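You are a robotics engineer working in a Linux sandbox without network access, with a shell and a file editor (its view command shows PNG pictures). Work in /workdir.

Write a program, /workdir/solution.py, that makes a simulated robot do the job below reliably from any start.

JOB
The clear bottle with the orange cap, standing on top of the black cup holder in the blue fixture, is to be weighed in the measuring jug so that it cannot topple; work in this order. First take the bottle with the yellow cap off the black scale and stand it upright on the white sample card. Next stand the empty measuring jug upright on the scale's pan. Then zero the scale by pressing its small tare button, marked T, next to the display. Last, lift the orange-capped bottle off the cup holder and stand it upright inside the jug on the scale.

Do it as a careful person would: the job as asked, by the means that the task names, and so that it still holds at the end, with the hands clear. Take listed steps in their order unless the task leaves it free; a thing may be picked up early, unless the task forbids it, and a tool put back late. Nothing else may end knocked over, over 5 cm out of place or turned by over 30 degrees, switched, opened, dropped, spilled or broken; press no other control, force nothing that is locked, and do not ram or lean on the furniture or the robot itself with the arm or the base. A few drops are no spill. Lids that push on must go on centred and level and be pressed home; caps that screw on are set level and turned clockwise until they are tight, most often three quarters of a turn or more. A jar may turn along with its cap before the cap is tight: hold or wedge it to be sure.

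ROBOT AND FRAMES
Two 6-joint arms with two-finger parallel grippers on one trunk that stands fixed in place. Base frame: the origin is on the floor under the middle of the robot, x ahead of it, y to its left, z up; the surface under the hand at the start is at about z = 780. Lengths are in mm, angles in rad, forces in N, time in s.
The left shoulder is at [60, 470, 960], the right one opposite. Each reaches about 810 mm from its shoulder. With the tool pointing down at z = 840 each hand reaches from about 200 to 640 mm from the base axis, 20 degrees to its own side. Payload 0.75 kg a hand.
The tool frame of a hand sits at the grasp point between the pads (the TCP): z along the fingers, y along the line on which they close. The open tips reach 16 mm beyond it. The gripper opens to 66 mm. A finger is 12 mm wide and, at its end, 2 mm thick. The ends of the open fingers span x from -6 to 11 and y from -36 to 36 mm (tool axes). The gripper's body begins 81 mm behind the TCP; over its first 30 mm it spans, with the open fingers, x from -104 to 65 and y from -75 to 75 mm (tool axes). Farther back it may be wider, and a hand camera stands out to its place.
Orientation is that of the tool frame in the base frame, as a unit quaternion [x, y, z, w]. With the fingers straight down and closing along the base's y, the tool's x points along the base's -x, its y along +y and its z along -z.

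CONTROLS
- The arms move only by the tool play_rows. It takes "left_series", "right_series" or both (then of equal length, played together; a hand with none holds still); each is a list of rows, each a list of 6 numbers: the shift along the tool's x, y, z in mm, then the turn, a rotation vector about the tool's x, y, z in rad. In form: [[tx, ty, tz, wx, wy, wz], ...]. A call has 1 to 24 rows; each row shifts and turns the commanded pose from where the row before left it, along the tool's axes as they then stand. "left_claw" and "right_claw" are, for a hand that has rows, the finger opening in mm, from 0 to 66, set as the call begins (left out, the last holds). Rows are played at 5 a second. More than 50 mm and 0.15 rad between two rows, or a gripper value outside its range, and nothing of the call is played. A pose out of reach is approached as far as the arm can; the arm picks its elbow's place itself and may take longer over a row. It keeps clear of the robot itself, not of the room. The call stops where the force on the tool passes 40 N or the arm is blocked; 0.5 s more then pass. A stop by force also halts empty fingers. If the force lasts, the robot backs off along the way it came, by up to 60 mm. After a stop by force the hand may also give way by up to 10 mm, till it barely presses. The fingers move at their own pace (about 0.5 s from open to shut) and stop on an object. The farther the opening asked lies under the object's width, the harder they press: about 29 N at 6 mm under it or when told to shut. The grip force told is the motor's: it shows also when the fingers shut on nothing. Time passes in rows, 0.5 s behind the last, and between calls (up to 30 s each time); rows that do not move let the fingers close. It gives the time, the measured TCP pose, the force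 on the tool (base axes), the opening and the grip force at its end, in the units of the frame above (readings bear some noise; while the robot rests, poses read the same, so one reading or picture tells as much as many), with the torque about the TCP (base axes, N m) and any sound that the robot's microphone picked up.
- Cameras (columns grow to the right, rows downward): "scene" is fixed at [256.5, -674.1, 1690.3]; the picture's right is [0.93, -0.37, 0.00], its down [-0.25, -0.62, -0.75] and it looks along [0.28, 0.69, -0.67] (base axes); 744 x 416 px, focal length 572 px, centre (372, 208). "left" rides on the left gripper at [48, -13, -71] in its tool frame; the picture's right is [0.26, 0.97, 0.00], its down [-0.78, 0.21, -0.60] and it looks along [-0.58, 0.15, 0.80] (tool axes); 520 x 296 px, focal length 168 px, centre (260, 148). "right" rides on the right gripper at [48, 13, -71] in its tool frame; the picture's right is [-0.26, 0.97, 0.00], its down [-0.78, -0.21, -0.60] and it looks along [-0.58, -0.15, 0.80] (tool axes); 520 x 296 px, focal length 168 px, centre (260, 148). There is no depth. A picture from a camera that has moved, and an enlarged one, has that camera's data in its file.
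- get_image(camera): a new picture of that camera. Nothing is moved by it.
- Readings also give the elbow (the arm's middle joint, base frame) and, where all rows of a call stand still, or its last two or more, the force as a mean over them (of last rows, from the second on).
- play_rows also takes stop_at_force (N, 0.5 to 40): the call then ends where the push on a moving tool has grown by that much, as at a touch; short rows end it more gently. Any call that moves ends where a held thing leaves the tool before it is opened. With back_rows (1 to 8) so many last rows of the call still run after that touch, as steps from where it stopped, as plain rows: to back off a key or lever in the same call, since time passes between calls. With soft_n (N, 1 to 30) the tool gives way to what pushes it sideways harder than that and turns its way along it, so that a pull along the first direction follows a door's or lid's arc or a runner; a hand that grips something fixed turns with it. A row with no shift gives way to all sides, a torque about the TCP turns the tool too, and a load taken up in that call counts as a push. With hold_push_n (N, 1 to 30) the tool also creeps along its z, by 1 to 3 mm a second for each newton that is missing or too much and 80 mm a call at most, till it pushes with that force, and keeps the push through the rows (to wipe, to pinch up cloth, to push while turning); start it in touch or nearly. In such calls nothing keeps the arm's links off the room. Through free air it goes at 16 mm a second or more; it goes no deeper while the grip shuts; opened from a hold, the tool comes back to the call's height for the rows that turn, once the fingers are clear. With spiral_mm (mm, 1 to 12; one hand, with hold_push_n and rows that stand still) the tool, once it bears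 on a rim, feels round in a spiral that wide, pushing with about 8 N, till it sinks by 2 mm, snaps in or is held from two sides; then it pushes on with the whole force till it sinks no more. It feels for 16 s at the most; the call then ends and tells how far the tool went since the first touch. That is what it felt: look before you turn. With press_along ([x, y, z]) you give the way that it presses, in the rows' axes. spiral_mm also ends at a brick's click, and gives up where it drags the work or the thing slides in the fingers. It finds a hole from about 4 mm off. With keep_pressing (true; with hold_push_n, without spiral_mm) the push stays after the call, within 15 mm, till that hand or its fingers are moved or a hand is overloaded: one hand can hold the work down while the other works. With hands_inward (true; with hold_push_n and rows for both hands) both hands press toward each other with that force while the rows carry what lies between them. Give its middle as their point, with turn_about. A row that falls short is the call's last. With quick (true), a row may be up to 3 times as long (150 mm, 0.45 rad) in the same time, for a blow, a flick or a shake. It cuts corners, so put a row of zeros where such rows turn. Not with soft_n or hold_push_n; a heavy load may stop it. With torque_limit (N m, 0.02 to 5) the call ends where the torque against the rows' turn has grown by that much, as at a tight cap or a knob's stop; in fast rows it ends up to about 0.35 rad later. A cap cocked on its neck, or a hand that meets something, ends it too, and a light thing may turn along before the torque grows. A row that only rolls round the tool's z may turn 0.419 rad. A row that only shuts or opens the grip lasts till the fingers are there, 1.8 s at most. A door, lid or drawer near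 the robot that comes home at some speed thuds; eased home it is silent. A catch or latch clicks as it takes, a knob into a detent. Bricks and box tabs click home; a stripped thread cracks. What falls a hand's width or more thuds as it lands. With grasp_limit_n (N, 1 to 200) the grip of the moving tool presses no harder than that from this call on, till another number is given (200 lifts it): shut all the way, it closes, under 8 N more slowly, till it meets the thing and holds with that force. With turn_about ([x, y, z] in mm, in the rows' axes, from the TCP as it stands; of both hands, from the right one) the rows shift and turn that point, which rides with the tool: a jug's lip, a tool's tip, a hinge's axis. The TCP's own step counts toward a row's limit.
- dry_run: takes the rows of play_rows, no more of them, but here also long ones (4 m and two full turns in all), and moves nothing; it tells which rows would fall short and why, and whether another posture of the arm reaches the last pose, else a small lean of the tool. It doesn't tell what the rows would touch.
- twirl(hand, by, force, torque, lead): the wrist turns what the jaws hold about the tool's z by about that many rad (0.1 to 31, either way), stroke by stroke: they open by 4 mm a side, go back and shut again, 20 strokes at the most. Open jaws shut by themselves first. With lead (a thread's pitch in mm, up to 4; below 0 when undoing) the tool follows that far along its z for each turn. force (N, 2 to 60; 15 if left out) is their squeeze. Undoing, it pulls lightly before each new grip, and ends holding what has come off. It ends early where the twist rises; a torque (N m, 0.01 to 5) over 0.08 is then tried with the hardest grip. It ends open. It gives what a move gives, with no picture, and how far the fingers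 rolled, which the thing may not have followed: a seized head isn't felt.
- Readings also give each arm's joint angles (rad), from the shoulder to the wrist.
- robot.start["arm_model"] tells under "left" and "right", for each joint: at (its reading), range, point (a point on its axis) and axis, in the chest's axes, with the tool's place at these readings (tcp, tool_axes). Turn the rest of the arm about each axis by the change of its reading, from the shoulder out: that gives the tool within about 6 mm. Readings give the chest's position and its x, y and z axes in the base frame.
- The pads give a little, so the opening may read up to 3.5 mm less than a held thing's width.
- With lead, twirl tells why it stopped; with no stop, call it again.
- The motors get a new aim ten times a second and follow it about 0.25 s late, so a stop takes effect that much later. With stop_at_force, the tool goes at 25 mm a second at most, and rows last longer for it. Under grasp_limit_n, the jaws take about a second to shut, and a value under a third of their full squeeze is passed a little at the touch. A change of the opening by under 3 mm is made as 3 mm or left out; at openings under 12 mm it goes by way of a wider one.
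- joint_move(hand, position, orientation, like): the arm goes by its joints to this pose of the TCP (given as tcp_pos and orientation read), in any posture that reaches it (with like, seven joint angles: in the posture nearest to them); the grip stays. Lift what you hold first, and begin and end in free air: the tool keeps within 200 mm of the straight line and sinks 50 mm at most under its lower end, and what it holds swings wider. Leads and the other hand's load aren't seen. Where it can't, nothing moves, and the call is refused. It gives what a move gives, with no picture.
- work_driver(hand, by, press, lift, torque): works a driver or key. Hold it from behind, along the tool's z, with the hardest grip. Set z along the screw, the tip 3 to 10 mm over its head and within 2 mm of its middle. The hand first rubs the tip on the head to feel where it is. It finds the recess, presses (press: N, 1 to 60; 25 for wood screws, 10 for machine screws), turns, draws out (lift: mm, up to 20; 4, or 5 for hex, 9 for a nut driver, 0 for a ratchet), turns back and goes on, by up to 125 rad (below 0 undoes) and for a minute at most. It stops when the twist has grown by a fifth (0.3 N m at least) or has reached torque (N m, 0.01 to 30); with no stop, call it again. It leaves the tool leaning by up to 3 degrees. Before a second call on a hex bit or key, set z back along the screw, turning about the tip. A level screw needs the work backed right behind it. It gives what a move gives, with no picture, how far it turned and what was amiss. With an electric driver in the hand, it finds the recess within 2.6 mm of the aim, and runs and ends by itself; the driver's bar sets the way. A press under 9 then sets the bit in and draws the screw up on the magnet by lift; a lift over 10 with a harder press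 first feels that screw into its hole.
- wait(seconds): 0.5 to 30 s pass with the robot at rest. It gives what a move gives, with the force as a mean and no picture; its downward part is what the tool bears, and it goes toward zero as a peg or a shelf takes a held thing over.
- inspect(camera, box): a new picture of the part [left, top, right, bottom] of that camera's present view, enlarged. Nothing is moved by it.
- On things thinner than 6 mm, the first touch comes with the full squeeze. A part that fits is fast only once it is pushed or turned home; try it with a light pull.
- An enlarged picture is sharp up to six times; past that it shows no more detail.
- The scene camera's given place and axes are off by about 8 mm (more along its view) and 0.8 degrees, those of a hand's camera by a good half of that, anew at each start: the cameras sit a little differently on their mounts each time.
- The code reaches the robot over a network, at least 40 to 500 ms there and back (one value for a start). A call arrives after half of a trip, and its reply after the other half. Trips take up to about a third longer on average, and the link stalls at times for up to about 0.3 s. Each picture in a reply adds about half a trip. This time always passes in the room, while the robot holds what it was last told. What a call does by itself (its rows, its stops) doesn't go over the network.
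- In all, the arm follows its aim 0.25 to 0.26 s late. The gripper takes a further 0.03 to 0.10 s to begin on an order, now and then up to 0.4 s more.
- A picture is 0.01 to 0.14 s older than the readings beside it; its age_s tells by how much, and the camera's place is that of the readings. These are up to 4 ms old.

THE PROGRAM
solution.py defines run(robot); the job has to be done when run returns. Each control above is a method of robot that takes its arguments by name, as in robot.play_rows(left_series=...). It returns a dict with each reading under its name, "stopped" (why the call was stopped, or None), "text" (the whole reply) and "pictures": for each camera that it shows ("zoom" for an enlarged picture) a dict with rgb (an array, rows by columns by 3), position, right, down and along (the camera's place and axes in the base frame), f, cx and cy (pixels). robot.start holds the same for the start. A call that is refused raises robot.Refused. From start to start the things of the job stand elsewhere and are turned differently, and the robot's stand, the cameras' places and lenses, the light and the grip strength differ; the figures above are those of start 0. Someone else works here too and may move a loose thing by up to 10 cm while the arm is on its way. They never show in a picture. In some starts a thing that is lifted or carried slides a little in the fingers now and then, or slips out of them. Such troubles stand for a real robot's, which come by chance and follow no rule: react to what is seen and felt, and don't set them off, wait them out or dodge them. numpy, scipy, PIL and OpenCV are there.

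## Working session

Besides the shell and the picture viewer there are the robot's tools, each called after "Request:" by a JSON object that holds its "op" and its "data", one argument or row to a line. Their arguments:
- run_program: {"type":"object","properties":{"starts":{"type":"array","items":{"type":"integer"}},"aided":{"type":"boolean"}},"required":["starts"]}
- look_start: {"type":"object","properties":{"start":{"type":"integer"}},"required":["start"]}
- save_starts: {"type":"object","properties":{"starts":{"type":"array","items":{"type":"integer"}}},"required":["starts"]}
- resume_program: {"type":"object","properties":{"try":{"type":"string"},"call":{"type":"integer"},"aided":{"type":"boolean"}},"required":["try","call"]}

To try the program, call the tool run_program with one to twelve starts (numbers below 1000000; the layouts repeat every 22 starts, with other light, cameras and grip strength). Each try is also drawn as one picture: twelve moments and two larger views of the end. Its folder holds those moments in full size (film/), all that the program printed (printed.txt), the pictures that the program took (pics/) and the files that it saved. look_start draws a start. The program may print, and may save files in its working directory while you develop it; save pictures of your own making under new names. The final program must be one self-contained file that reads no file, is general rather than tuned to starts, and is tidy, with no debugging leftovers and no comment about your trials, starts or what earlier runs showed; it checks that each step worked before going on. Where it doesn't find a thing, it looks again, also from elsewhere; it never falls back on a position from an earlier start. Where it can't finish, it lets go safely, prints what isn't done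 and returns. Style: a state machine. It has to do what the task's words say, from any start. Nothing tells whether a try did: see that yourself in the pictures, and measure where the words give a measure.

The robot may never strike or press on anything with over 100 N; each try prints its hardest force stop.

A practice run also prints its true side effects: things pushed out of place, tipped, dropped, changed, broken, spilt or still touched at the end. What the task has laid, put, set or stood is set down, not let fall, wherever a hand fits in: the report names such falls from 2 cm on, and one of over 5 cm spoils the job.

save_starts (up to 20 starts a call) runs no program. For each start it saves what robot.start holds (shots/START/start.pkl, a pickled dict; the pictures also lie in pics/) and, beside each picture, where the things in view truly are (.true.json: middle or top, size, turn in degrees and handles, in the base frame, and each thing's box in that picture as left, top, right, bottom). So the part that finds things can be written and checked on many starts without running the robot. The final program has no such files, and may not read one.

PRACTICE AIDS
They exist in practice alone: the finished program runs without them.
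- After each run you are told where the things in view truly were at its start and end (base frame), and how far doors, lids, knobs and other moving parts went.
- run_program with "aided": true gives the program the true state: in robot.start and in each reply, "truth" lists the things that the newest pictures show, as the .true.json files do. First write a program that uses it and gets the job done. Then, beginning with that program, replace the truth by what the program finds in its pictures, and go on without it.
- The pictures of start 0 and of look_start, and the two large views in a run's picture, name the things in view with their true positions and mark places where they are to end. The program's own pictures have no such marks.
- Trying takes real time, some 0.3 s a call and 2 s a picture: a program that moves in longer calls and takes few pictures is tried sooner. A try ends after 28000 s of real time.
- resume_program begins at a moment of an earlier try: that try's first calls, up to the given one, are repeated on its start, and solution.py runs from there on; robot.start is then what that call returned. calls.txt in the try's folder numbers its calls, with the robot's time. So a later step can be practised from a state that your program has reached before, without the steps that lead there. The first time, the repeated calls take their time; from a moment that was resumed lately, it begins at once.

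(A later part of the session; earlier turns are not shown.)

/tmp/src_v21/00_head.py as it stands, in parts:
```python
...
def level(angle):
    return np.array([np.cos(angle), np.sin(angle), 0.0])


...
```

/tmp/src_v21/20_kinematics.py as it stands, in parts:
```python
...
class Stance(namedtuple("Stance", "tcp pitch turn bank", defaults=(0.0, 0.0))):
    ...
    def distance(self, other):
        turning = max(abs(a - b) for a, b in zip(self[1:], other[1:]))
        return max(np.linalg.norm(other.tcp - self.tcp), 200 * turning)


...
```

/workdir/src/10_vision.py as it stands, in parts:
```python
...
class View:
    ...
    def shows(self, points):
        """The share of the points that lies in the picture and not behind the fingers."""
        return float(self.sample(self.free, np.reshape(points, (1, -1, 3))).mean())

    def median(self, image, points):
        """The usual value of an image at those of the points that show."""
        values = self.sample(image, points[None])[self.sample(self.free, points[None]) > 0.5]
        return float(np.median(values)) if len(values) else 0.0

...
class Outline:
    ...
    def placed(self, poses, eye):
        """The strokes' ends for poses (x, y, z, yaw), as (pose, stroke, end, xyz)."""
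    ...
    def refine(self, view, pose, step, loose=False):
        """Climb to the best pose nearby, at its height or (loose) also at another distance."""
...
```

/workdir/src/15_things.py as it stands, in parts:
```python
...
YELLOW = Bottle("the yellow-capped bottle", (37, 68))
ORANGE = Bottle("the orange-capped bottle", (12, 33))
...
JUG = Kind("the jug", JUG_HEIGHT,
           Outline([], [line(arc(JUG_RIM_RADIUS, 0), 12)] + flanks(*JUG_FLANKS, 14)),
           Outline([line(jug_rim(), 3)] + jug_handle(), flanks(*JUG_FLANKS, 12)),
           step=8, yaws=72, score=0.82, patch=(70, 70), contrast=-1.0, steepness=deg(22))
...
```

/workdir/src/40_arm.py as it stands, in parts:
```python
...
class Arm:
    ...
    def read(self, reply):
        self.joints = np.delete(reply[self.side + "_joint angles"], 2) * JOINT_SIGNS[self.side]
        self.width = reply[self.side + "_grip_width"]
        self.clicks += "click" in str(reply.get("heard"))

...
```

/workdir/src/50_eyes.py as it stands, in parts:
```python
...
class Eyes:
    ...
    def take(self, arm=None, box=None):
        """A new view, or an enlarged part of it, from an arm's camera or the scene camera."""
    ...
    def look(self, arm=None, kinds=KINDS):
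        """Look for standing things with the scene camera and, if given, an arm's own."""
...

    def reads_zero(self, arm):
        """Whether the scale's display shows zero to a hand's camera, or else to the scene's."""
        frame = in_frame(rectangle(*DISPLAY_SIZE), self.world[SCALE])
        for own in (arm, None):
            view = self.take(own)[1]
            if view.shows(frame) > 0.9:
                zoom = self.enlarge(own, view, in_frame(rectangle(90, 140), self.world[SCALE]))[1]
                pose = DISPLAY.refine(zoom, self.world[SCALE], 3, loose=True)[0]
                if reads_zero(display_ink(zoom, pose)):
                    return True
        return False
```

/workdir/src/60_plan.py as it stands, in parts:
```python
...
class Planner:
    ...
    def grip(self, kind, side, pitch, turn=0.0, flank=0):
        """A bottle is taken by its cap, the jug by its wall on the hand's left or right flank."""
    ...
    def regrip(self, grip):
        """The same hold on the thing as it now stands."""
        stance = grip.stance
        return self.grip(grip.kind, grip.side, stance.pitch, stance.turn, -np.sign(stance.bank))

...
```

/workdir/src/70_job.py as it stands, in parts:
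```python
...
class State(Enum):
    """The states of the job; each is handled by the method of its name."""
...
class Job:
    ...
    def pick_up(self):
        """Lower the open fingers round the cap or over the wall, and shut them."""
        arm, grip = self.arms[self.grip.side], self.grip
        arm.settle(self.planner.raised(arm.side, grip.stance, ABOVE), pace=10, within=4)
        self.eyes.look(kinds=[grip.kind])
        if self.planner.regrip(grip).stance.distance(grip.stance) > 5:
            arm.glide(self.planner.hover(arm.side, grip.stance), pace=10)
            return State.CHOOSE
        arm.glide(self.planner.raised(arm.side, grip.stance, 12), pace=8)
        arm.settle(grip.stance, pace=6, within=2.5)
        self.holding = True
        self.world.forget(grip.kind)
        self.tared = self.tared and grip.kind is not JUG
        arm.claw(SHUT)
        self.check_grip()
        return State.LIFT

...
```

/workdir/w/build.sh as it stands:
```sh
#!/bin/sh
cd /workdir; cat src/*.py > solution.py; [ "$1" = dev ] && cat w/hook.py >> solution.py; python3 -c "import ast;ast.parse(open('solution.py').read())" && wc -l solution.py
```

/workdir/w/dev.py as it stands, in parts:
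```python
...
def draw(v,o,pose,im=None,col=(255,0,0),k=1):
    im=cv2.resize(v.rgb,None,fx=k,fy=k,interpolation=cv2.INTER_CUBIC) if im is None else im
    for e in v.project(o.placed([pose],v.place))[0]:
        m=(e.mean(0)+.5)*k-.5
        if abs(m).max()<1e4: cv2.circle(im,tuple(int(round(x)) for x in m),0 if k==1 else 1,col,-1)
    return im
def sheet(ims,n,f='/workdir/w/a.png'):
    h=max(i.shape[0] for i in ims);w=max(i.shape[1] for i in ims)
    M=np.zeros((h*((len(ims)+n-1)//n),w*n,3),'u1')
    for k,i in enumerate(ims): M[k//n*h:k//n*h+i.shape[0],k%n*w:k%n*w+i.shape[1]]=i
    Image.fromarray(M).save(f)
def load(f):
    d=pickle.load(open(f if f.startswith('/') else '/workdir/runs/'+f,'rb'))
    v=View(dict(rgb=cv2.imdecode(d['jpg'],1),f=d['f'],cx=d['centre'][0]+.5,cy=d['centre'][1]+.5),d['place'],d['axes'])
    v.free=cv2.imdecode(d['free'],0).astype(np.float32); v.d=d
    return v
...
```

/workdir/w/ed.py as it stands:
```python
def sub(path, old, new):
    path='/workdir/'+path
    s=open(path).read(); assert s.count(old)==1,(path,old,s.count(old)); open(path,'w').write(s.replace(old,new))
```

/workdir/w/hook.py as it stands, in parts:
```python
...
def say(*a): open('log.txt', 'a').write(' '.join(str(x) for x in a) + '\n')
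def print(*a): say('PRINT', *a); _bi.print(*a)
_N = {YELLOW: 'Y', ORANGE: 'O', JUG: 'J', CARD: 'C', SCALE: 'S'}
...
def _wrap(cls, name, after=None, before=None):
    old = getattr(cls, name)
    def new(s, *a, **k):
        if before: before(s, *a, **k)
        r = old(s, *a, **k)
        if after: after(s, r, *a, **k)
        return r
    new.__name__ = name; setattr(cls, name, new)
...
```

```bash
cd /workdir && cat > w/t24.py <<'E'
exec(open('/workdir/w/dev.py').read())
import re
K=dict(Y=YELLOW,J=JUG,O=ORANGE);ims=[]
rng=np.random.default_rng(0)
for d in sorted(glob.glob('runs/026_*')):
    for k,c,h in re.findall(r'above (\w) (\d+) (\w+)',open(d+'/log.txt').read()):
        v=load(f'{d[5:]}/v{int(c):03d}_{h}.pkl');kind=K[k];p=v.d['things'][k]
        def sc(p):
            q,s=kind.fine.refine(v,p,1.5,loose=True);sh=v.shows(kind.fine.placed([q],v.place))
            return s/max(sh,.2),sh,np.linalg.norm((q-p)[:3])
        a=sc(p)
        b=np.array([sc(p+np.r_[r*level(t),0]) for r,t in zip(rng.uniform(15,100,30),rng.uniform(0,7,30))])
        ok=b[:,2]<6
        print(d[9:],k,f'{a[0]:.2f} shown {a[1]:.2f} moved {a[2]:.1f} | false max {b[ok,0].max() if ok.any() else 0:.2f} med {np.median(b[:,0]):.2f}')
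        if k=='J': ims.append(draw(v,kind.fine,p))
sheet(ims[:9],3)
E
python3 w/t24.py | sort -k2,2 -s
```

```text
start167 J 0.99 shown 0.72 moved 1.7 | false max 0.21 med 0.22
start169 J 1.54 shown 0.46 moved 0.8 | false max 0.50 med 0.31
start170 J 0.92 shown 0.68 moved 1.7 | false max 0.17 med 0.15
start178 J 1.98 shown 0.32 moved 1.5 | false max 0.36 med 0.28
start188 J 1.03 shown 0.59 moved 2.2 | false max 0.38 med 0.24
start189 J 1.22 shown 0.67 moved 1.0 | false max 0.40 med 0.25
start196 J 1.63 shown 0.42 moved 1.4 | false max 0.46 med 0.35
start197 J 0.82 shown 0.68 moved 0.7 | false max 0.18 med 0.21
start198 J 1.18 shown 0.24 moved 15.0 | false max 0.07 med 0.08
start198 J 1.18 shown 0.49 moved 0.8 | false max 0.34 med 0.27
start199 J 1.11 shown 0.61 moved 0.5 | false max 0.20 med 0.23
start167 O 0.75 shown 1.00 moved 3.4 | false max 0.59 med 0.34
start169 O 0.80 shown 1.00 moved 4.1 | false max 0.26 med 0.20
start170 O 0.64 shown 0.78 moved 2.4 | false max 0.35 med 0.20
start178 O 0.82 shown 1.00 moved 2.2 | false max 0.40 med 0.25
start188 O 0.68 shown 1.00 moved 0.8 | false max 0.38 med 0.14
start189 O 0.12 shown 0.67 moved 8.1 | false max 0.45 med 0.13
start196 O 0.73 shown 1.00 moved 3.8 | false max 0.37 med 0.21
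start197 O 0.85 shown 1.00 moved 1.4 | false max 0.56 med 0.23
start198 O 0.84 shown 1.00 moved 2.3 | false max 0.60 med 0.35
start199 O 0.66 shown 1.00 moved 2.5 | false max 0.26 med 0.17
start167 Y 1.28 shown 1.00 moved 0.9 | false max 0.00 med 0.23
start169 Y 1.10 shown 1.00 moved 1.2 | false max 0.86 med 0.20
start170 Y 1.34 shown 1.00 moved 1.6 | false max 0.00 med 0.15
start178 Y 1.17 shown 1.00 moved 4.1 | false max 0.60 med 0.22
start188 Y 1.00 shown 0.99 moved 1.0 | false max 0.08 med 0.28
start189 Y 1.29 shown 1.00 moved 0.5 | false max 0.00 med 0.21
start196 Y 1.17 shown 1.00 moved 1.6 | false max 0.36 med 0.25
start197 Y 1.41 shown 1.00 moved 1.4 | false max 0.00 med 0.16
start198 Y 1.15 shown 0.98 moved 1.5 | false max 0.00 med 0.12
start199 Y 1.16 shown 1.00 moved 1.3 | false max 0.88 med 0.47
```

View /workdir/w/a.png

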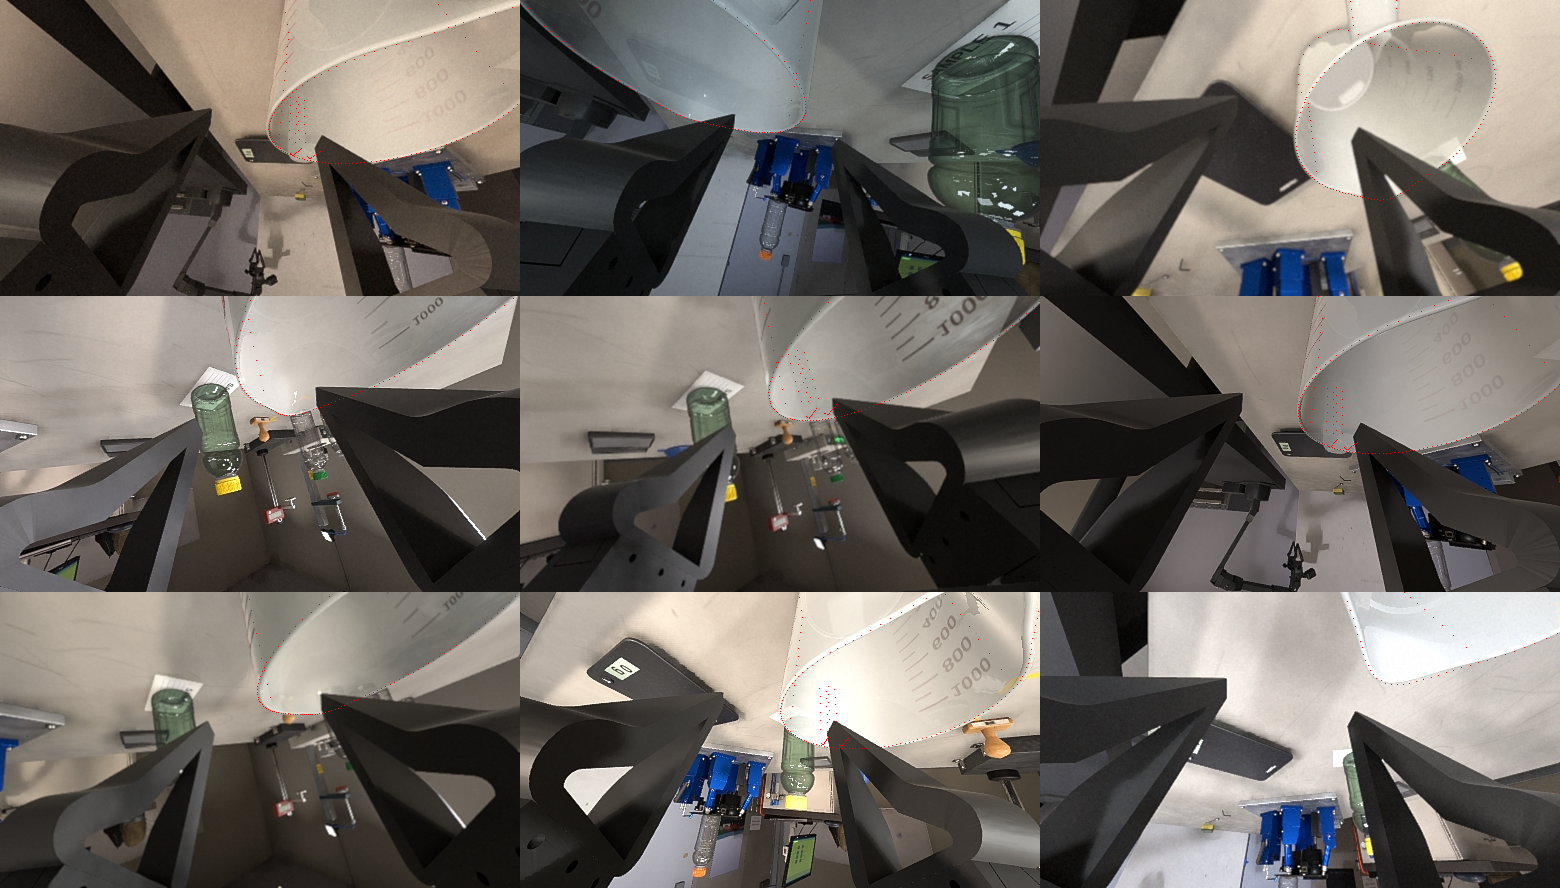

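```bash
cd /workdir && python3 - <<'E'
exec(open('/workdir/w/ed.py').read())
sub('src/50_eyes.py','''    def reads_zero(self, arm):''','''    def confirms(self, arm, kind):
        """Whether a thing is still where it was found, to the scene camera or else to a hand's,
        which from so near may show only a part of it."""
        if kind in self.look(kinds=[kind]):
            return True
        view = self.take(arm)[1]
        pose, score = kind.fine.refine(view, self.world[kind], 1.5, loose=True)
        shown = view.shows(kind.fine.placed([pose], view.place))
        return np.linalg.norm((pose - self.world[kind])[:3]) < 6 and score > 0.6 * max(shown, 0.3)

    def reads_zero(self, arm):''')
sub('src/50_eyes.py','''        """Whether a thing is still where it was found, to the scene camera or else to a hand's,
        which from so near may show only a part of it."""
''','''        """Whether the scene camera finds a thing, or else a hand's camera shows it, at least in
        part, where it is expected."""
''')
sub('src/70_job.py','''        """Lower the open fingers round the cap or over the wall, and shut them."""
''','''        """Lower the open fingers round the cap or over the wall, and shut them.

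        If the thing has moved, or can't be made out at the first try, draw back to look again.
        """
''')
sub('src/70_job.py','''        self.eyes.look(kinds=[grip.kind])
        if self.planner.regrip(grip).stance.distance(grip.stance) > 5:
''','''        doubt = not self.eyes.confirms(arm, grip.kind) and self.visits[State.PICK_UP, self.step] % 2
        if doubt or self.planner.regrip(grip).stance.distance(grip.stance) > 5:
''')
E
cat >> w/hook.py <<'E'
_wrap(Eyes, 'confirms', after=lambda s, r, arm, k: say('  confirms', _N[k], r, 'scene' if k in s.seen else 'hand'))
E
tail -12 w/hook.py | cut -c1-150; awk 'length>100' src/*.py; cat w/fault.py | head -70; cat w/bf.sh
```

```text
    v = r[1]
    _pk.dump(dict(jpg=cv2.imencode('.png', v.rgb)[1], free=cv2.imencode('.png', v.free.astype('u1'))[1], f=v.f, centre=v.centre, place=v.place, axes=v
_wrap(Eyes, 'take', after=_take)
_ink = reads_zero
def reads_zero(ink):
    cv2.imwrite(f'ink{_S["n"]:03d}.png', ink.astype('u1') * 255); r = _ink(ink); say('  zero?', r); return r
_run = run
def run(robot):
    try: _run(_Proxy(robot))
    except Exception: print(_tb.format_exc())
    say('end t', _S['t'], 'calls', _S['n'], 'cpu', _time.process_time())
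_wrap(Eyes, 'confirms', after=lambda s, r, arm, k: say('  confirms', _N[k], r, 'scene' if k in s.seen else 'hand'))


# DEV FAULTS
import os as _os, re as _re
_m = _re.search(r'start(\d+)', _os.getcwd())
say('cwd', _os.getcwd())
_F = FAULTS.get(int(_m.group(1))) if _m else None
say('PRINT fault', _F)
def _once(key, n=1):
    _S[key] = _S.get(key, 0) + 1
    return _S[key] <= n
def _replace(cls, name):
    old = getattr(cls, name)
    def deco(new):
        def f(s, *a, **k): return new(old, s, *a, **k)
        f.__name__ = name; setattr(cls, name, f)
    return deco
if _F in ('dropY', 'dropJ', 'dropO'):
    @_replace(Job, 'lift')
    def _(old, s):
        if _N[s.grip.kind] == _F[4] and _once('drop'):
            arm = s.arms[s.grip.side]
            arm.settle(s.planner.raised(arm.side, s.grip.stance, 20), pace=8, within=7)
            arm.claw(arm.width + 8)
            arm.glide(s.planner.raised(arm.side, s.grip.stance, 45), pace=8)
            arm.claw(SHUT)
        return old(s)
if _F and _F.startswith('blind'):
    _k = {v: k for k, v in _N.items()}[_F[5]]
    @_replace(Eyes, 'take')
    def _(old, s, arm=None, box=None):
        c, v = old(s, arm, box)
        t = _S['truth'].get(_F[5])
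        if arm is None and t is not None:
            p = t[:3] + (0, 0, 88 if _F[5] in 'YO' else 0)
            cv2.circle(v.rgb, tuple(int(x) for x in v.project(p)), int((45 if _F[5] in 'YO' else 130) * v.pixels_per_mm(p)), (60, 60, 60), -1)
        return c, v
if _F in ('relayY', 'relayJ'):
    @_replace(Planner, 'transfer')
    def _(old, s, kind, point):
        return None if _N[kind] == _F[5] and _once('relay') else old(s, kind, point)
if _F == 'backO':
    @_replace(Job, 'carry')
    def _(old, s):
        r = old(s)
        return s.put_back() if s.grip.kind is ORANGE and _once('back') else r
if _F == 'giveupJ':
    @_replace(Job, 'put_down')
    def _(old, s):
        if s.grip.kind is JUG: raise Setback('fault')
        return old(s)
if _F == 'belowY':
    @_replace(Job, 'bring_over')
    def _(old, s, end): raise Setback('fault')
if _F == 'rim':
    @_replace(Job, 'put_down')
    def _(old, s):
        if s.grip.kind is ORANGE and _once('rim'):
            d = s.destination; s.destination = lambda: d() + (0, -36, 0)
            try: return old(s)
            finally: del s.destination
        return old(s)
if _F == 'miss':
    @_replace(Job, 'tare')
    def _(old, s):
        if _once('miss'):
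            d = s.planner.on_button; s.planner.on_button = lambda *a: d(*a).shifted(np.array([0, 17., 0]))
            try: return old(s)
            finally: del s.planner.on_button
        return old(s)
#!/bin/sh
cd /workdir; w/build.sh dev; echo "FAULTS = $1" >> solution.py; cat w/fault.py >> solution.py
```

```bash
cd /workdir && w/bf.sh "{170:'blindJ',171:'blindO'}"
```

```text
1798 solution.py
```

Request:
{"op": "run_program", "data": {
  "starts": [189,188,176,185,177,197,179,196,183,170,171,198],
  "aided": true
}}

```text
start 189: the program ran to its end; ended at 335 s after 224 calls; force stops 0; side effects: none; picture: runs/027_start189/film.png
truly, at the start (base frame, mm): spare bottle with the yellow cap middle [398.0, -17.0, 893.0], turned -90.0 degrees; test card top [703.0, 304.0, 782.0], turned -103.0 degrees; measuring jug middle [441.0, 320.0, 852.0], turned -110.0 degrees; bench scale pan top [398.0, -17.0, 798.0], turned -90.0 degrees; plastic bottle middle [745.0, -248.0, 1111.0], turned -180.0 degrees; jug top [446.0, 334.0, 784.0], turned -110.0 degrees; hex key middle [520.0, -460.0, 782.0], turned -70.0 degrees; bottle cap middle [650.0, 673.0, 1000.0], turned -60.0 degrees; clamp lever middle [624.0, -245.0, 954.0], turned to 0.0 degrees (shut 0.0, open 75.0)
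truly, at the end (base frame, mm): spare bottle with the yellow cap middle [705.0, 306.0, 878.0], turned -49.0 degrees; test card top [703.0, 304.0, 782.0], turned -103.0 degrees; measuring jug middle [408.0, -35.0, 870.0], turned -62.0 degrees; plastic bottle middle [403.0, -20.0, 897.0], turned -145.0 degrees; spanner middle [505.0, -670.0, 784.0], turned -96.0 degrees; hex key middle [520.0, -460.0, 782.0], turned -70.0 degrees
truly, parts that move: clamp lever turns from 0 (shut) to 75 (open) degrees: 0 at the start, 0 to 0 on the way, 0 at the end; bench scale tare button slides from 0 (shut) to 2 (open) mm: -0 at the start, -0 to 2 on the way, -0 at the end; brass thumb screw turns from 0 (shut) to 360 (open) degrees: 0 at the start, 0 to 0 on the way, 0 at the end; black star knob turns from 0 (shut) to 270 (open) degrees: 0 at the start, 0 to 0 on the way, 0 at the end; front probe tip slides from 0 (shut) to 4 (open) mm: 3.2 at the start, 3.2 to 3.2 on the way, 3.2 at the end; front hold-down finger turns from 0 (shut) to 80 (open) degrees: 0 at the start, 0 to 0 on the way, 0 at the end; rear hold-down finger turns from 0 (shut) to 80 (open) degrees: -0 at the start, -0 to -0 on the way, -0 at the end; left probe tip slides from 0 (shut) to 4 (open) mm: 2.9 at the start, 2.9 to 2.9 on the way, 2.9 at the end
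The job is done.

start 188: the program ran to its end; ended at 299 s after 253 calls; force stops 0; side effects: none; picture: runs/027_start188/film.png
truly, at the start (base frame, mm): spare bottle with the yellow cap middle [398.0, -153.0, 893.0], turned -90.0 degrees; test card top [639.0, 126.0, 782.0], turned -12.0 degrees; measuring jug middle [389.0, 104.0, 852.0], turned 38.0 degrees; bench scale pan top [398.0, -153.0, 798.0], turned -90.0 degrees; bench scale tare button middle [294.0, -208.0, 799.0], slid to -0.0 (shut 0.0, open 2.0); plastic bottle middle [762.0, -393.0, 1111.0], turned 82.0 degrees; bottle cap middle [398.0, -153.0, 983.0], turned -90.0 degrees; bottle cap middle [650.0, 537.0, 1000.0], turned -60.0 degrees; clamp lever middle [624.0, -395.0, 954.0], turned to 0.0 degrees (shut 0.0, open 75.0); brass thumb screw middle [636.0, -402.0, 921.0], turned to 0.0 degrees (shut 0.0, open 360.0); front hold-down finger middle [696.0, -420.0, 1019.0], turned to 0.0 degrees (shut 0.0, open 80.0); black star knob middle [669.0, -376.0, 960.0], turned to 0.0 degrees (shut 0.0, open 270.0)
truly, at the end (base frame, mm): spare bottle with the yellow cap middle [640.0, 124.0, 878.0], turned -59.0 degrees; test card top [640.0, 125.0, 782.0], turned -12.0 degrees; measuring jug middle [408.0, -159.0, 870.0], turned -18.0 degrees; bench scale tare button middle [294.0, -208.0, 799.0], slid to -0.0 (shut 0.0, open 2.0); plastic bottle middle [396.0, -153.0, 897.0], turned 119.0 degrees; bottle cap middle [650.0, 537.0, 1000.0], turned -60.0 degrees; hex key middle [520.0, -610.0, 782.0], turned -70.0 degrees; clamp lever middle [624.0, -395.0, 954.0], turned to 0.0 degrees (shut 0.0, open 75.0); sample bottle two middle [610.0, 657.0, 875.0],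 turned -98.0 degrees; brass thumb screw middle [636.0, -402.0, 921.0], turned to 0.0 degrees (shut 0.0, open 360.0); tall bottle middle [650.0, 537.0, 893.0], turned -60.0 degrees
truly, parts that move: bench scale tare button slides from 0 (shut) to 2 (open) mm: -0 at the start, -0 to 1.1 on the way, -0 at the end; clamp lever turns from 0 (shut) to 75 (open) degrees: 0 at the start, 0 to 0 on the way, 0 at the end; brass thumb screw turns from 0 (shut) to 360 (open) degrees: 0 at the start, 0 to 0 on the way, 0 at the end; front hold-down finger turns from 0 (shut) to 80 (open) degrees: 0 at the start, 0 to 0 on the way, 0 at the end; black star knob turns from 0 (shut) to 270 (open) degrees: 0 at the start, 0 to 0 on the way, 0 at the end; front probe tip slides from 0 (shut) to 4 (open) mm: 3.2 at the start, 3.2 to 3.4 on the way, 3.4 at the end; rear hold-down finger turns from 0 (shut) to 80 (open) degrees: -0 at the start, -0 to -0 on the way, -0 at the end
The job is done.

start 176: the program ran to its end; ended at 293 s after 231 calls; force stops 0; side effects: none; picture: runs/027_start176/film.png
truly, at the start (base frame, mm): spare bottle with the yellow cap middle [398.0, 43.0, 893.0], turned -90.0 degrees; test card top [629.0, 194.0, 782.0], turned -140.0 degrees; measuring jug middle [388.0, 384.0, 852.0], turned 108.0 degrees; bench scale pan top [398.0, 43.0, 798.0], turned -90.0 degrees; bench scale tare button middle [294.0, -12.0, 799.0], slid to -0.0 (shut 0.0, open 2.0); plastic bottle middle [740.0, -281.0, 1111.0], turned 44.0 degrees; jug top [393.0, 370.0, 784.0], turned 108.0 degrees; hex key middle [520.0, -510.0, 782.0], turned -70.0 degrees; front hold-down finger middle [696.0, -320.0, 1019.0], turned to 0.0 degrees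 (shut 0.0, open 80.0)
truly, at the end (base frame, mm): spare bottle with the yellow cap middle [637.0, 191.0, 878.0], turned -64.0 degrees; test card top [629.0, 194.0, 782.0], turned -140.0 degrees; measuring jug middle [396.0, 48.0, 870.0], turned 112.0 degrees; bench scale tare button middle [294.0, -12.0, 799.0], slid to -0.0 (shut 0.0, open 2.0); plastic bottle middle [404.0, 38.0, 897.0], turned 84.0 degrees; jug top [401.0, 35.0, 802.0], turned 112.0 degrees; bottle cap middle [650.0, 733.0, 1000.0], turned -60.0 degrees
truly, parts that move: bench scale tare button slides from 0 (shut) to 2 (open) mm: -0 at the start, -0 to 2 on the way, -0 at the end; front hold-down finger turns from 0 (shut) to 80 (open) degrees: 0 at the start, 0 to 0 on the way, 0 at the end; clamp lever turns from 0 (shut) to 75 (open) degrees: 0 at the start, 0 to 0 on the way, 0 at the end; brass thumb screw turns from 0 (shut) to 360 (open) degrees: 0 at the start, 0 to 0 on the way, 0 at the end; black star knob turns from 0 (shut) to 270 (open) degrees: 0 at the start, 0 to 0 on the way, 0 at the end; front probe tip slides from 0 (shut) to 4 (open) mm: 3.2 at the start, 3.2 to 3.4 on the way, 3.4 at the end; rear hold-down finger turns from 0 (shut) to 80 (open) degrees: -0 at the start, -0 to -0 on the way, -0 at the end; rear steel lock screw turns from 0 (shut) to 180 (open) degrees: 0 at the start, 0 to 0 on the way, 0 at the end
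The job is done.

start 185: the program ran to its end; ended at 591 s after 328 calls; force stops 0; side effects: bottle tipped; bottle was dropped, not set down; picture: runs/027_start185/film.png
truly, at the start (base frame, mm): spare bottle with the yellow cap middle [398.0, 68.0, 893.0], turned -90.0 degrees; test card top [723.0, 382.0, 782.0], turned -178.0 degrees; measuring jug middle [346.0, 359.0, 852.0], turned 170.0 degrees; bench scale pan top [398.0, 68.0, 798.0], turned -90.0 degrees; plastic bottle middle [761.0, -282.0, 1111.0], turned 18.0 degrees; jug top [360.0, 357.0, 784.0], turned 170.0 degrees; bottle cap middle [398.0, 68.0, 983.0], turned -90.0 degrees; hex key middle [520.0, -460.0, 782.0], turned -70.0 degrees; clamp lever middle [624.0, -245.0, 954.0], turned to 0.0 degrees (shut 0.0, open 75.0)
truly, at the end (base frame, mm): spare bottle with the yellow cap middle [718.0, 381.0, 878.0], turned -44.0 degrees; test card top [723.0, 382.0, 782.0], turned -178.0 degrees; measuring jug middle [395.0, 77.0, 870.0], turned 115.0 degrees; bench scale tare button middle [294.0, 13.0, 799.0], slid to -0.0 (shut 0.0, open 2.0); plastic bottle middle [960.0, -501.0, 816.0], turned 54.0 degrees; spanner middle [505.0, -670.0, 784.0], turned -96.0 degrees; hex key middle [520.0, -460.0, 782.0], turned -70.0 degrees
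truly, parts that move: clamp lever turns from 0 (shut) to 75 (open) degrees: 0 at the start, 0 to 0 on the way, 0 at the end; bench scale tare button slides from 0 (shut) to 2 (open) mm: -0 at the start, -0 to 1.5 on the way, -0 at the end; front hold-down finger turns from 0 (shut) to 80 (open) degrees: 0 at the start, 0 to 0 on the way, 0 at the end; black star knob turns from 0 (shut) to 270 (open) degrees: 0 at the start, 0 to 0 on the way, 0 at the end; brass thumb screw turns from 0 (shut) to 360 (open) degrees: 0 at the start, 0 to 0 on the way, 0 at the end; height gauge on key slides from 0 (shut) to 3 (open) mm: -0 at the start, -0 to -0 on the way, -0 at the end; height gauge slide slides from 0 (shut) to 190 (open) mm: 0 at the start, 0 to 0 on the way, 0 at the end; front probe tip slides from 0 (shut) to 4 (open) mm: 3.2 at the start, 3.2 to 3.4 on the way, 3.4 at the end
Setback in carry: the right arm was stopped: stopped in row 6 (right hand): the held thing left the tool; the commanded pose is now the measured one
Not done: stand the orange-capped bottle in the jug

start 177: the program ran to its end; ended at 374 s after 223 calls; force stops 0; side effects: none; picture: runs/027_start177/film.png
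truly, at the start (base frame, mm): spare bottle with the yellow cap middle [398.0, -79.0, 893.0], turned -90.0 degrees; test card top [702.0, 154.0, 782.0], turned 50.0 degrees; measuring jug middle [404.0, 172.0, 852.0], turned -23.0 degrees; bench scale pan top [398.0, -79.0, 798.0], turned -90.0 degrees; bench scale tare button middle [294.0, -134.0, 799.0], slid to -0.0 (shut 0.0, open 2.0); plastic bottle middle [749.0, -339.0, 1111.0], turned -122.0 degrees; clamp lever middle [624.0, -345.0, 954.0], turned to 0.0 degrees (shut 0.0, open 75.0); bottle cap middle [650.0, 611.0, 1000.0], turned -60.0 degrees; front hold-down finger middle [696.0, -370.0, 1019.0], turned to 0.0 degrees (shut 0.0, open 80.0); bottle cap middle [398.0, -79.0, 983.0], turned -90.0 degrees; black star knob middle [669.0, -326.0, 960.0], turned to 0.0 degrees (shut 0.0, open 270.0); hex key middle [520.0, -560.0, 782.0], turned -70.0 degrees
truly, at the end (base frame, mm): spare bottle with the yellow cap middle [698.0, 159.0, 878.0], turned -57.0 degrees; test card top [702.0, 154.0, 782.0], turned 50.0 degrees; measuring jug middle [408.0, -84.0, 870.0], turned -34.0 degrees; bench scale tare button middle [294.0, -134.0, 799.0], slid to -0.0 (shut 0.0, open 2.0); plastic bottle middle [398.0, -75.0, 897.0], turned -83.0 degrees; hex key middle [520.0, -560.0, 782.0], turned -70.0 degrees
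truly, parts that move: bench scale tare button slides from 0 (shut) to 2 (open) mm: -0 at the start, -0 to 1.7 on the way, -0 at the end; clamp lever turns from 0 (shut) to 75 (open) degrees: 0 at the start, 0 to 0 on the way, 0 at the end; front hold-down finger turns from 0 (shut) to 80 (open) degrees: 0 at the start, 0 to 0 on the way, 0 at the end; black star knob turns from 0 (shut) to 270 (open) degrees: 0 at the start, 0 to 0 on the way, 0 at the end; brass thumb screw turns from 0 (shut) to 360 (open) degrees: 0 at the start, 0 to 0 on the way, 0 at the end; front probe tip slides from 0 (shut) to 4 (open) mm: 3.2 at the start, 3.2 to 3.4 on the way, 3.4 at the end; rear hold-down finger turns from 0 (shut) to 80 (open) degrees: -0 at the start, -0 to -0 on the way, -0 at the end
The job is done.

start 197: the program ran to its end; ended at 313 s after 217 calls; force stops 0; side effects: none; picture: runs/027_start197/film.png
truly, at the start (base frame, mm): spare bottle with the yellow cap middle [398.0, -23.0, 893.0], turned -90.0 degrees; test card top [569.0, 169.0, 782.0], turned -165.0 degrees; measuring jug middle [360.0, 305.0, 852.0], turned -27.0 degrees; bench scale pan top [398.0, -23.0, 798.0], turned -90.0 degrees; bench scale tare button middle [294.0, -78.0, 799.0], slid to -0.0 (shut 0.0, open 2.0); plastic bottle middle [767.0, -274.0, 1111.0], turned -121.0 degrees; jug top [347.0, 312.0, 784.0], turned -27.0 degrees; bottle cap middle [398.0, -23.0, 983.0], turned -90.0 degrees; clamp lever middle [624.0, -295.0, 954.0], turned to 0.0 degrees (shut 0.0, open 75.0); hex key middle [520.0, -510.0, 782.0], turned -70.0 degrees; front hold-down finger middle [696.0, -320.0, 1019.0], turned to 0.0 degrees (shut 0.0, open 80.0)
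truly, at the end (base frame, mm): spare bottle with the yellow cap middle [571.0, 165.0, 878.0], turned -65.0 degrees; test card top [569.0, 169.0, 782.0], turned -165.0 degrees; measuring jug middle [408.0, -34.0, 870.0], turned -48.0 degrees; bench scale tare button middle [294.0, -78.0, 799.0], slid to -0.0 (shut 0.0, open 2.0); plastic bottle middle [402.0, -17.0, 897.0], turned -86.0 degrees; hex key middle [520.0, -510.0, 782.0], turned -70.0 degrees; spanner middle [505.0, -720.0, 784.0], turned -96.0 degrees
truly, parts that move: bench scale tare button slides from 0 (shut) to 2 (open) mm: -0 at the start, -0 to 2 on the way, -0 at the end; clamp lever turns from 0 (shut) to 75 (open) degrees: 0 at the start, 0 to 0 on the way, 0 at the end; front hold-down finger turns from 0 (shut) to 80 (open) degrees: 0 at the start, 0 to 0 on the way, 0 at the end; black star knob turns from 0 (shut) to 270 (open) degrees: 0 at the start, 0 to 0 on the way, 0 at the end; brass thumb screw turns from 0 (shut) to 360 (open) degrees: 0 at the start, 0 to 0 on the way, 0 at the end; front probe tip slides from 0 (shut) to 4 (open) mm: 3.2 at the start, 3.2 to 3.2 on the way, 3.2 at the end; rear hold-down finger turns from 0 (shut) to 80 (open) degrees: -0 at the start, -0 to -0 on the way, -0 at the end
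The job is done.

start 179: the program ran to its end; ended at 356 s after 275 calls; force stops 0; side effects: none; picture: runs/027_start179/film.png
truly, at the start (base frame, mm): spare bottle with the yellow cap middle [398.0, -160.0, 893.0], turned -90.0 degrees; test card top [653.0, 239.0, 782.0], turned 48.0 degrees; measuring jug middle [320.0, 103.0, 852.0], turned -20.0 degrees; bench scale pan top [398.0, -160.0, 798.0], turned -90.0 degrees; bench scale tare button middle [294.0, -215.0, 799.0], slid to -0.0 (shut 0.0, open 2.0); plastic bottle middle [779.0, -402.0, 1111.0], turned -66.0 degrees; bottle cap middle [398.0, -160.0, 983.0], turned -90.0 degrees; bottle cap middle [650.0, 530.0, 1000.0], turned -60.0 degrees; clamp lever middle [624.0, -395.0, 954.0], turned to 0.0 degrees (shut 0.0, open 75.0); front hold-down finger middle [696.0, -420.0, 1019.0], turned to 0.0 degrees (shut 0.0, open 80.0); tall bottle middle [650.0, 530.0, 893.0], turned -60.0 degrees
truly, at the end (base frame, mm): spare bottle with the yellow cap middle [657.0, 239.0, 878.0], turned -49.0 degrees; test card top [653.0, 239.0, 782.0], turned 48.0 degrees; measuring jug middle [408.0, -164.0, 870.0], turned -11.0 degrees; bench scale tare button middle [294.0, -215.0, 799.0], slid to -0.0 (shut 0.0, open 2.0); plastic bottle middle [397.0, -162.0, 897.0], turned -28.0 degrees; hex key middle [520.0, -610.0, 782.0], turned -70.0 degrees; clamp lever middle [624.0, -395.0, 954.0], turned to 0.0 degrees (shut 0.0, open 75.0); bottle cap middle [650.0, 530.0, 1000.0], turned -60.0 degrees; brass thumb screw middle [636.0, -402.0, 921.0], turned to 0.0 degrees (shut 0.0, open 360.0); front hold-down finger middle [696.0, -420.0, 1019.0], turned to 0.0 degrees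 (shut 0.0, open 80.0); spanner middle [505.0, -820.0, 784.0], turned -96.0 degrees; black star knob middle [669.0, -376.0, 960.0], turned to 0.0 degrees (shut 0.0, open 270.0); sample bottle two middle [610.0, 650.0, 875.0], turned -98.0 degrees; tall bottle middle [650.0, 530.0, 893.0], turned -60.0 degrees
truly, parts that move: bench scale tare button slides from 0 (shut) to 2 (open) mm: -0 at the start, -0 to 2 on the way, -0 at the end; clamp lever turns from 0 (shut) to 75 (open) degrees: 0 at the start, 0 to 0 on the way, 0 at the end; front hold-down finger turns from 0 (shut) to 80 (open) degrees: 0 at the start, 0 to 0 on the way, 0 at the end; brass thumb screw turns from 0 (shut) to 360 (open) degrees: 0 at the start, 0 to 0 on the way, 0 at the end; black star knob turns from 0 (shut) to 270 (open) degrees: 0 at the start, 0 to 0 on the way, 0 at the end; front probe tip slides from 0 (shut) to 4 (open) mm: 3.2 at the start, 3.2 to 3.4 on the way, 3.4 at the end; rear hold-down finger turns from 0 (shut) to 80 (open) degrees: -0 at the start, -0 to -0 on the way, -0 at the end; rear steel lock screw turns from 0 (shut) to 180 (open) degrees: 0 at the start, 0 to 0 on the way, 0 at the end
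Setback in approach: the jug is not seen where it was
The job is done.

start 196: the program ran to its end; ended at 419 s after 257 calls; force stops 0; side effects: none; picture: runs/027_start196/film.png
truly, at the start (base frame, mm): spare bottle with the yellow cap middle [311.0, -180.0, 893.0], turned -90.0 degrees; test card top [657.0, 111.0, 782.0], turned -11.0 degrees; measuring jug middle [351.0, 148.0, 852.0], turned -139.0 degrees; bench scale pan top [311.0, -180.0, 798.0], turned -90.0 degrees; bench scale tare button middle [207.0, -235.0, 799.0], slid to -0.0 (shut 0.0, open 2.0); plastic bottle middle [775.0, -351.0, 1111.0], turned 41.0 degrees; bottle cap middle [311.0, -180.0, 983.0], turned -90.0 degrees; bottle cap middle [563.0, 510.0, 1000.0], turned -60.0 degrees; tall bottle middle [563.0, 510.0, 893.0], turned -60.0 degrees; sample bottle two middle [523.0, 630.0, 875.0], turned -98.0 degrees; bench scale middle [293.0, -180.0, 789.0], turned -90.0 degrees
truly, at the end (base frame, mm): spare bottle with the yellow cap middle [660.0, 111.0, 878.0], turned -52.0 degrees; test card top [657.0, 111.0, 782.0], turned -11.0 degrees; measuring jug middle [302.0, -169.0, 870.0], turned 107.0 degrees; plastic bottle middle [307.0, -184.0, 897.0], turned 80.0 degrees; bottle cap middle [563.0, 510.0, 1000.0], turned -60.0 degrees; tall bottle middle [563.0, 510.0, 893.0], turned -60.0 degrees; bottle cap middle [307.0, -184.0, 987.0], turned 80.0 degrees; hex key middle [520.0, -560.0, 782.0], turned -70.0 degrees; clamp lever middle [624.0, -345.0, 954.0], turned to 0.0 degrees (shut 0.0, open 75.0)
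truly, parts that move: bench scale tare button slides from 0 (shut) to 2 (open) mm: -0 at the start, -0 to 2 on the way, -0 at the end; clamp lever turns from 0 (shut) to 75 (open) degrees: 0 at the start, 0 to 0 on the way, 0 at the end; brass thumb screw turns from 0 (shut) to 360 (open) degrees: 0 at the start, 0 to 0 on the way, 0 at the end; black star knob turns from 0 (shut) to 270 (open) degrees: 0 at the start, 0 to 0 on the way, 0 at the end; front hold-down finger turns from 0 (shut) to 80 (open) degrees: 0 at the start, 0 to 0 on the way, 0 at the end; front probe tip slides from 0 (shut) to 4 (open) mm: 3.3 at the start, 3.3 to 3.4 on the way, 3.4 at the end; left probe tip slides from 0 (shut) to 4 (open) mm: 3 at the start, 3 to 3 on the way, 3 at the end; rear hold-down finger turns from 0 (shut) to 80 (open) degrees: -0 at the start, -0 to -0 on the way, -0 at the end
The job is done.

start 183: the program ran to its end; ended at 336 s after 267 calls; force stops 0; side effects: none; picture: runs/027_start183/film.png
truly, at the start (base frame, mm): spare bottle with the yellow cap middle [337.0, -130.0, 893.0], turned -90.0 degrees; test card top [501.0, 238.0, 782.0], turned 54.0 degrees; measuring jug middle [303.0, 208.0, 852.0], turned 110.0 degrees; bench scale pan top [337.0, -130.0, 798.0], turned -90.0 degrees; plastic bottle middle [771.0, -307.0, 1111.0], turned -127.0 degrees; bottle cap middle [589.0, 560.0, 1000.0], turned -60.0 degrees; bottle cap middle [337.0, -130.0, 983.0], turned -90.0 degrees; tall bottle middle [589.0, 560.0, 893.0], turned -60.0 degrees; clamp lever middle [624.0, -295.0, 954.0], turned to 0.0 degrees (shut 0.0, open 75.0); hex key middle [520.0, -510.0, 782.0], turned -70.0 degrees; sample bottle two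 middle [549.0, 680.0, 875.0], turned -98.0 degrees; front hold-down finger middle [696.0, -320.0, 1019.0], turned to 0.0 degrees (shut 0.0, open 80.0)
truly, at the end (base frame, mm): spare bottle with the yellow cap middle [502.0, 238.0, 878.0], turned -52.0 degrees; test card top [501.0, 238.0, 782.0], turned 54.0 degrees; measuring jug middle [335.0, -112.0, 870.0], turned 100.0 degrees; plastic bottle middle [338.0, -123.0, 897.0], turned -89.0 degrees; hex key middle [520.0, -510.0, 782.0], turned -70.0 degrees; bottle cap middle [502.0, 238.0, 967.0], turned -52.0 degrees; spanner middle [505.0, -720.0, 784.0], turned -96.0 degrees
truly, parts that move: clamp lever turns from 0 (shut) to 75 (open) degrees: 0 at the start, 0 to 0 on the way, 0 at the end; front hold-down finger turns from 0 (shut) to 80 (open) degrees: 0 at the start, 0 to 0 on the way, 0 at the end; bench scale tare button slides from 0 (shut) to 2 (open) mm: -0 at the start, -0 to 2 on the way, -0 at the end; black star knob turns from 0 (shut) to 270 (open) degrees: 0 at the start, 0 to 0 on the way, 0 at the end; front probe tip slides from 0 (shut) to 4 (open) mm: 3.2 at the start, 3.2 to 3.4 on the way, 3.4 at the end; brass thumb screw turns from 0 (shut) to 360 (open) degrees: 0 at the start, 0 to 0 on the way, 0 at the end; left probe tip slides from 0 (shut) to 4 (open) mm: 3 at the start, 3 to 3 on the way, 3 at the end; rear hold-down finger turns from 0 (shut) to 80 (open) degrees: -0 at the start, -0 to -0 on the way, -0 at the end
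The job is done.

start 170: the program ran to its end; ended at 307 s after 215 calls; force stops 0; side effects: none; picture: runs/027_start170/film.png
truly, at the start (base frame, mm): spare bottle with the yellow cap middle [398.0, 70.0, 893.0], turned -90.0 degrees; test card top [648.0, 290.0, 782.0], turned -93.0 degrees; measuring jug middle [362.0, 261.0, 852.0], turned 157.0 degrees; bench scale pan top [398.0, 70.0, 798.0], turned -90.0 degrees; bench scale tare button middle [294.0, 15.0, 799.0], slid to -0.0 (shut 0.0, open 2.0); plastic bottle middle [735.0, -239.0, 1111.0], turned 68.0 degrees; jug top [375.0, 255.0, 784.0], turned 157.0 degrees; bottle cap middle [398.0, 70.0, 983.0], turned -90.0 degrees; hex key middle [520.0, -460.0, 782.0], turned -70.0 degrees; clamp lever middle [624.0, -245.0, 954.0], turned to 0.0 degrees (shut 0.0, open 75.0)
truly, at the end (base frame, mm): spare bottle with the yellow cap middle [651.0, 291.0, 878.0], turned -61.0 degrees; test card top [648.0, 290.0, 782.0], turned -93.0 degrees; measuring jug middle [389.0, 81.0, 870.0], turned 114.0 degrees; bench scale tare button middle [294.0, 15.0, 799.0], slid to -0.0 (shut 0.0, open 2.0); plastic bottle middle [395.0, 71.0, 897.0], turned 107.0 degrees; spanner middle [505.0, -670.0, 784.0], turned -96.0 degrees; hex key middle [520.0, -460.0, 782.0], turned -70.0 degrees
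truly, parts that move: bench scale tare button slides from 0 (shut) to 2 (open) mm: -0 at the start, -0 to 2 on the way, -0 at the end; clamp lever turns from 0 (shut) to 75 (open) degrees: 0 at the start, 0 to 0 on the way, 0 at the end; front hold-down finger turns from 0 (shut) to 80 (open) degrees: 0 at the start, 0 to 0 on the way, 0 at the end; black star knob turns from 0 (shut) to 270 (open) degrees: 0 at the start, 0 to 0 on the way, 0 at the end; brass thumb screw turns from 0 (shut) to 360 (open) degrees: 0 at the start, 0 to 0 on the way, 0 at the end; front probe tip slides from 0 (shut) to 4 (open) mm: 3.2 at the start, 3.2 to 3.4 on the way, 3.4 at the end; rear hold-down finger turns from 0 (shut) to 80 (open) degrees: -0 at the start, -0 to -0 on the way, -0 at the end
The job is done.

start 171: the program ran to its end; ended at 400 s after 290 calls; force stops 0; side effects: none; picture: runs/027_start171/film.png
truly, at the start (base frame, mm): spare bottle with the yellow cap middle [398.0, -312.0, 893.0], turned -90.0 degrees; test card top [571.0, 70.0, 782.0], turned 114.0 degrees; measuring jug middle [287.0, -54.0, 852.0], turned -177.0 degrees; bench scale pan top [398.0, -312.0, 798.0], turned -90.0 degrees; bench scale tare button middle [294.0, -367.0, 799.0], slid to -0.0 (shut 0.0, open 2.0); plastic bottle middle [768.0, -315.0, 1111.0], turned 102.0 degrees; bottle cap middle [398.0, -312.0, 983.0], turned -90.0 degrees; bottle cap middle [650.0, 378.0, 1000.0], turned -60.0 degrees; clamp lever middle [624.0, -295.0, 954.0], turned to 0.0 degrees (shut 0.0, open 75.0); sample bottle two middle [610.0, 498.0, 875.0], turned -98.0 degrees; bench scale middle [380.0, -312.0, 789.0], turned -90.0 degrees
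truly, at the end (base frame, mm): spare bottle with the yellow cap middle [572.0, 70.0, 878.0], turned -68.0 degrees; test card top [571.0, 70.0, 782.0], turned 114.0 degrees; measuring jug middle [393.0, -301.0, 870.0], turned 120.0 degrees; bench scale tare button middle [294.0, -367.0, 799.0], slid to -0.0 (shut 0.0, open 2.0); plastic bottle middle [403.0, -312.0, 897.0], turned 114.0 degrees; bottle cap middle [403.0, -312.0, 987.0], turned 114.0 degrees; hex key middle [520.0, -510.0, 782.0], turned -70.0 degrees; sample bottle two middle [610.0, 498.0, 875.0], turned -98.0 degrees; bench scale middle [380.0, -312.0, 789.0], turned -90.0 degrees; spanner middle [505.0, -720.0, 784.0], turned -96.0 degrees
truly, parts that move: bench scale tare button slides from 0 (shut) to 2 (open) mm: -0 at the start, -0 to 2 on the way, -0 at the end; clamp lever turns from 0 (shut) to 75 (open) degrees: 0 at the start, 0 to 0 on the way, 0 at the end; front hold-down finger turns from 0 (shut) to 80 (open) degrees: 0 at the start, 0 to 0 on the way, 0 at the end; black star knob turns from 0 (shut) to 270 (open) degrees: 0 at the start, 0 to 0 on the way, 0 at the end; brass thumb screw turns from 0 (shut) to 360 (open) degrees: 0 at the start, 0 to 0 on the way, 0 at the end; front probe tip slides from 0 (shut) to 4 (open) mm: 3.2 at the start, 3.2 to 3.4 on the way, 3.4 at the end; rear hold-down finger turns from 0 (shut) to 80 (open) degrees: -0 at the start, -0 to -0 on the way, -0 at the end
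The job is done.

start 198: the program ran to its end; ended at 284 s after 222 calls; force stops 0; side effects: none; picture: runs/027_start198/film.png
truly, at the start (base frame, mm): spare bottle with the yellow cap middle [398.0, 43.0, 893.0], turned -90.0 degrees; test card top [629.0, 194.0, 782.0], turned -140.0 degrees; measuring jug middle [388.0, 384.0, 852.0], turned 108.0 degrees; bench scale pan top [398.0, 43.0, 798.0], turned -90.0 degrees; bench scale tare button middle [294.0, -12.0, 799.0], slid to -0.0 (shut 0.0, open 2.0); plastic bottle middle [740.0, -281.0, 1111.0], turned 44.0 degrees; jug top [393.0, 370.0, 784.0], turned 108.0 degrees; clamp lever middle [624.0, -295.0, 954.0], turned to 0.0 degrees (shut 0.0, open 75.0); hex key middle [520.0, -510.0, 782.0], turned -70.0 degrees; front hold-down finger middle [696.0, -320.0, 1019.0], turned to 0.0 degrees (shut 0.0, open 80.0)
truly, at the end (base frame, mm): spare bottle with the yellow cap middle [627.0, 190.0, 878.0], turned -65.0 degrees; test card top [629.0, 194.0, 782.0], turned -140.0 degrees; measuring jug middle [393.0, 49.0, 870.0], turned 116.0 degrees; bench scale pan top [398.0, 43.0, 798.0], turned -90.0 degrees; bench scale tare button middle [294.0, -12.0, 799.0], slid to -0.0 (shut 0.0, open 2.0); plastic bottle middle [400.0, 37.0, 897.0], turned 84.0 degrees; jug top [399.0, 36.0, 802.0], turned 116.0 degrees; hex key middle [520.0, -510.0, 782.0], turned -70.0 degrees; spanner middle [505.0, -720.0, 784.0], turned -96.0 degrees
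truly, parts that move: bench scale tare button slides from 0 (shut) to 2 (open) mm: -0 at the start, -0 to 2 on the way, -0 at the end; clamp lever turns from 0 (shut) to 75 (open) degrees: 0 at the start, 0 to 0 on the way, 0 at the end; front hold-down finger turns from 0 (shut) to 80 (open) degrees: 0 at the start, 0 to 0 on the way, 0 at the end; black star knob turns from 0 (shut) to 270 (open) degrees: 0 at the start, 0 to 0 on the way, 0 at the end; brass thumb screw turns from 0 (shut) to 360 (open) degrees: 0 at the start, 0 to 0 on the way, 0 at the end; front probe tip slides from 0 (shut) to 4 (open) mm: 3.2 at the start, 3.2 to 3.2 on the way, 3.2 at the end; rear hold-down finger turns from 0 (shut) to 80 (open) degrees: -0 at the start, -0 to -0 on the way, -0 at the end; rear steel lock screw turns from 0 (shut) to 180 (open) degrees: 0 at the start, 0 to 0 on the way, 0 at the end
The job is done.
```

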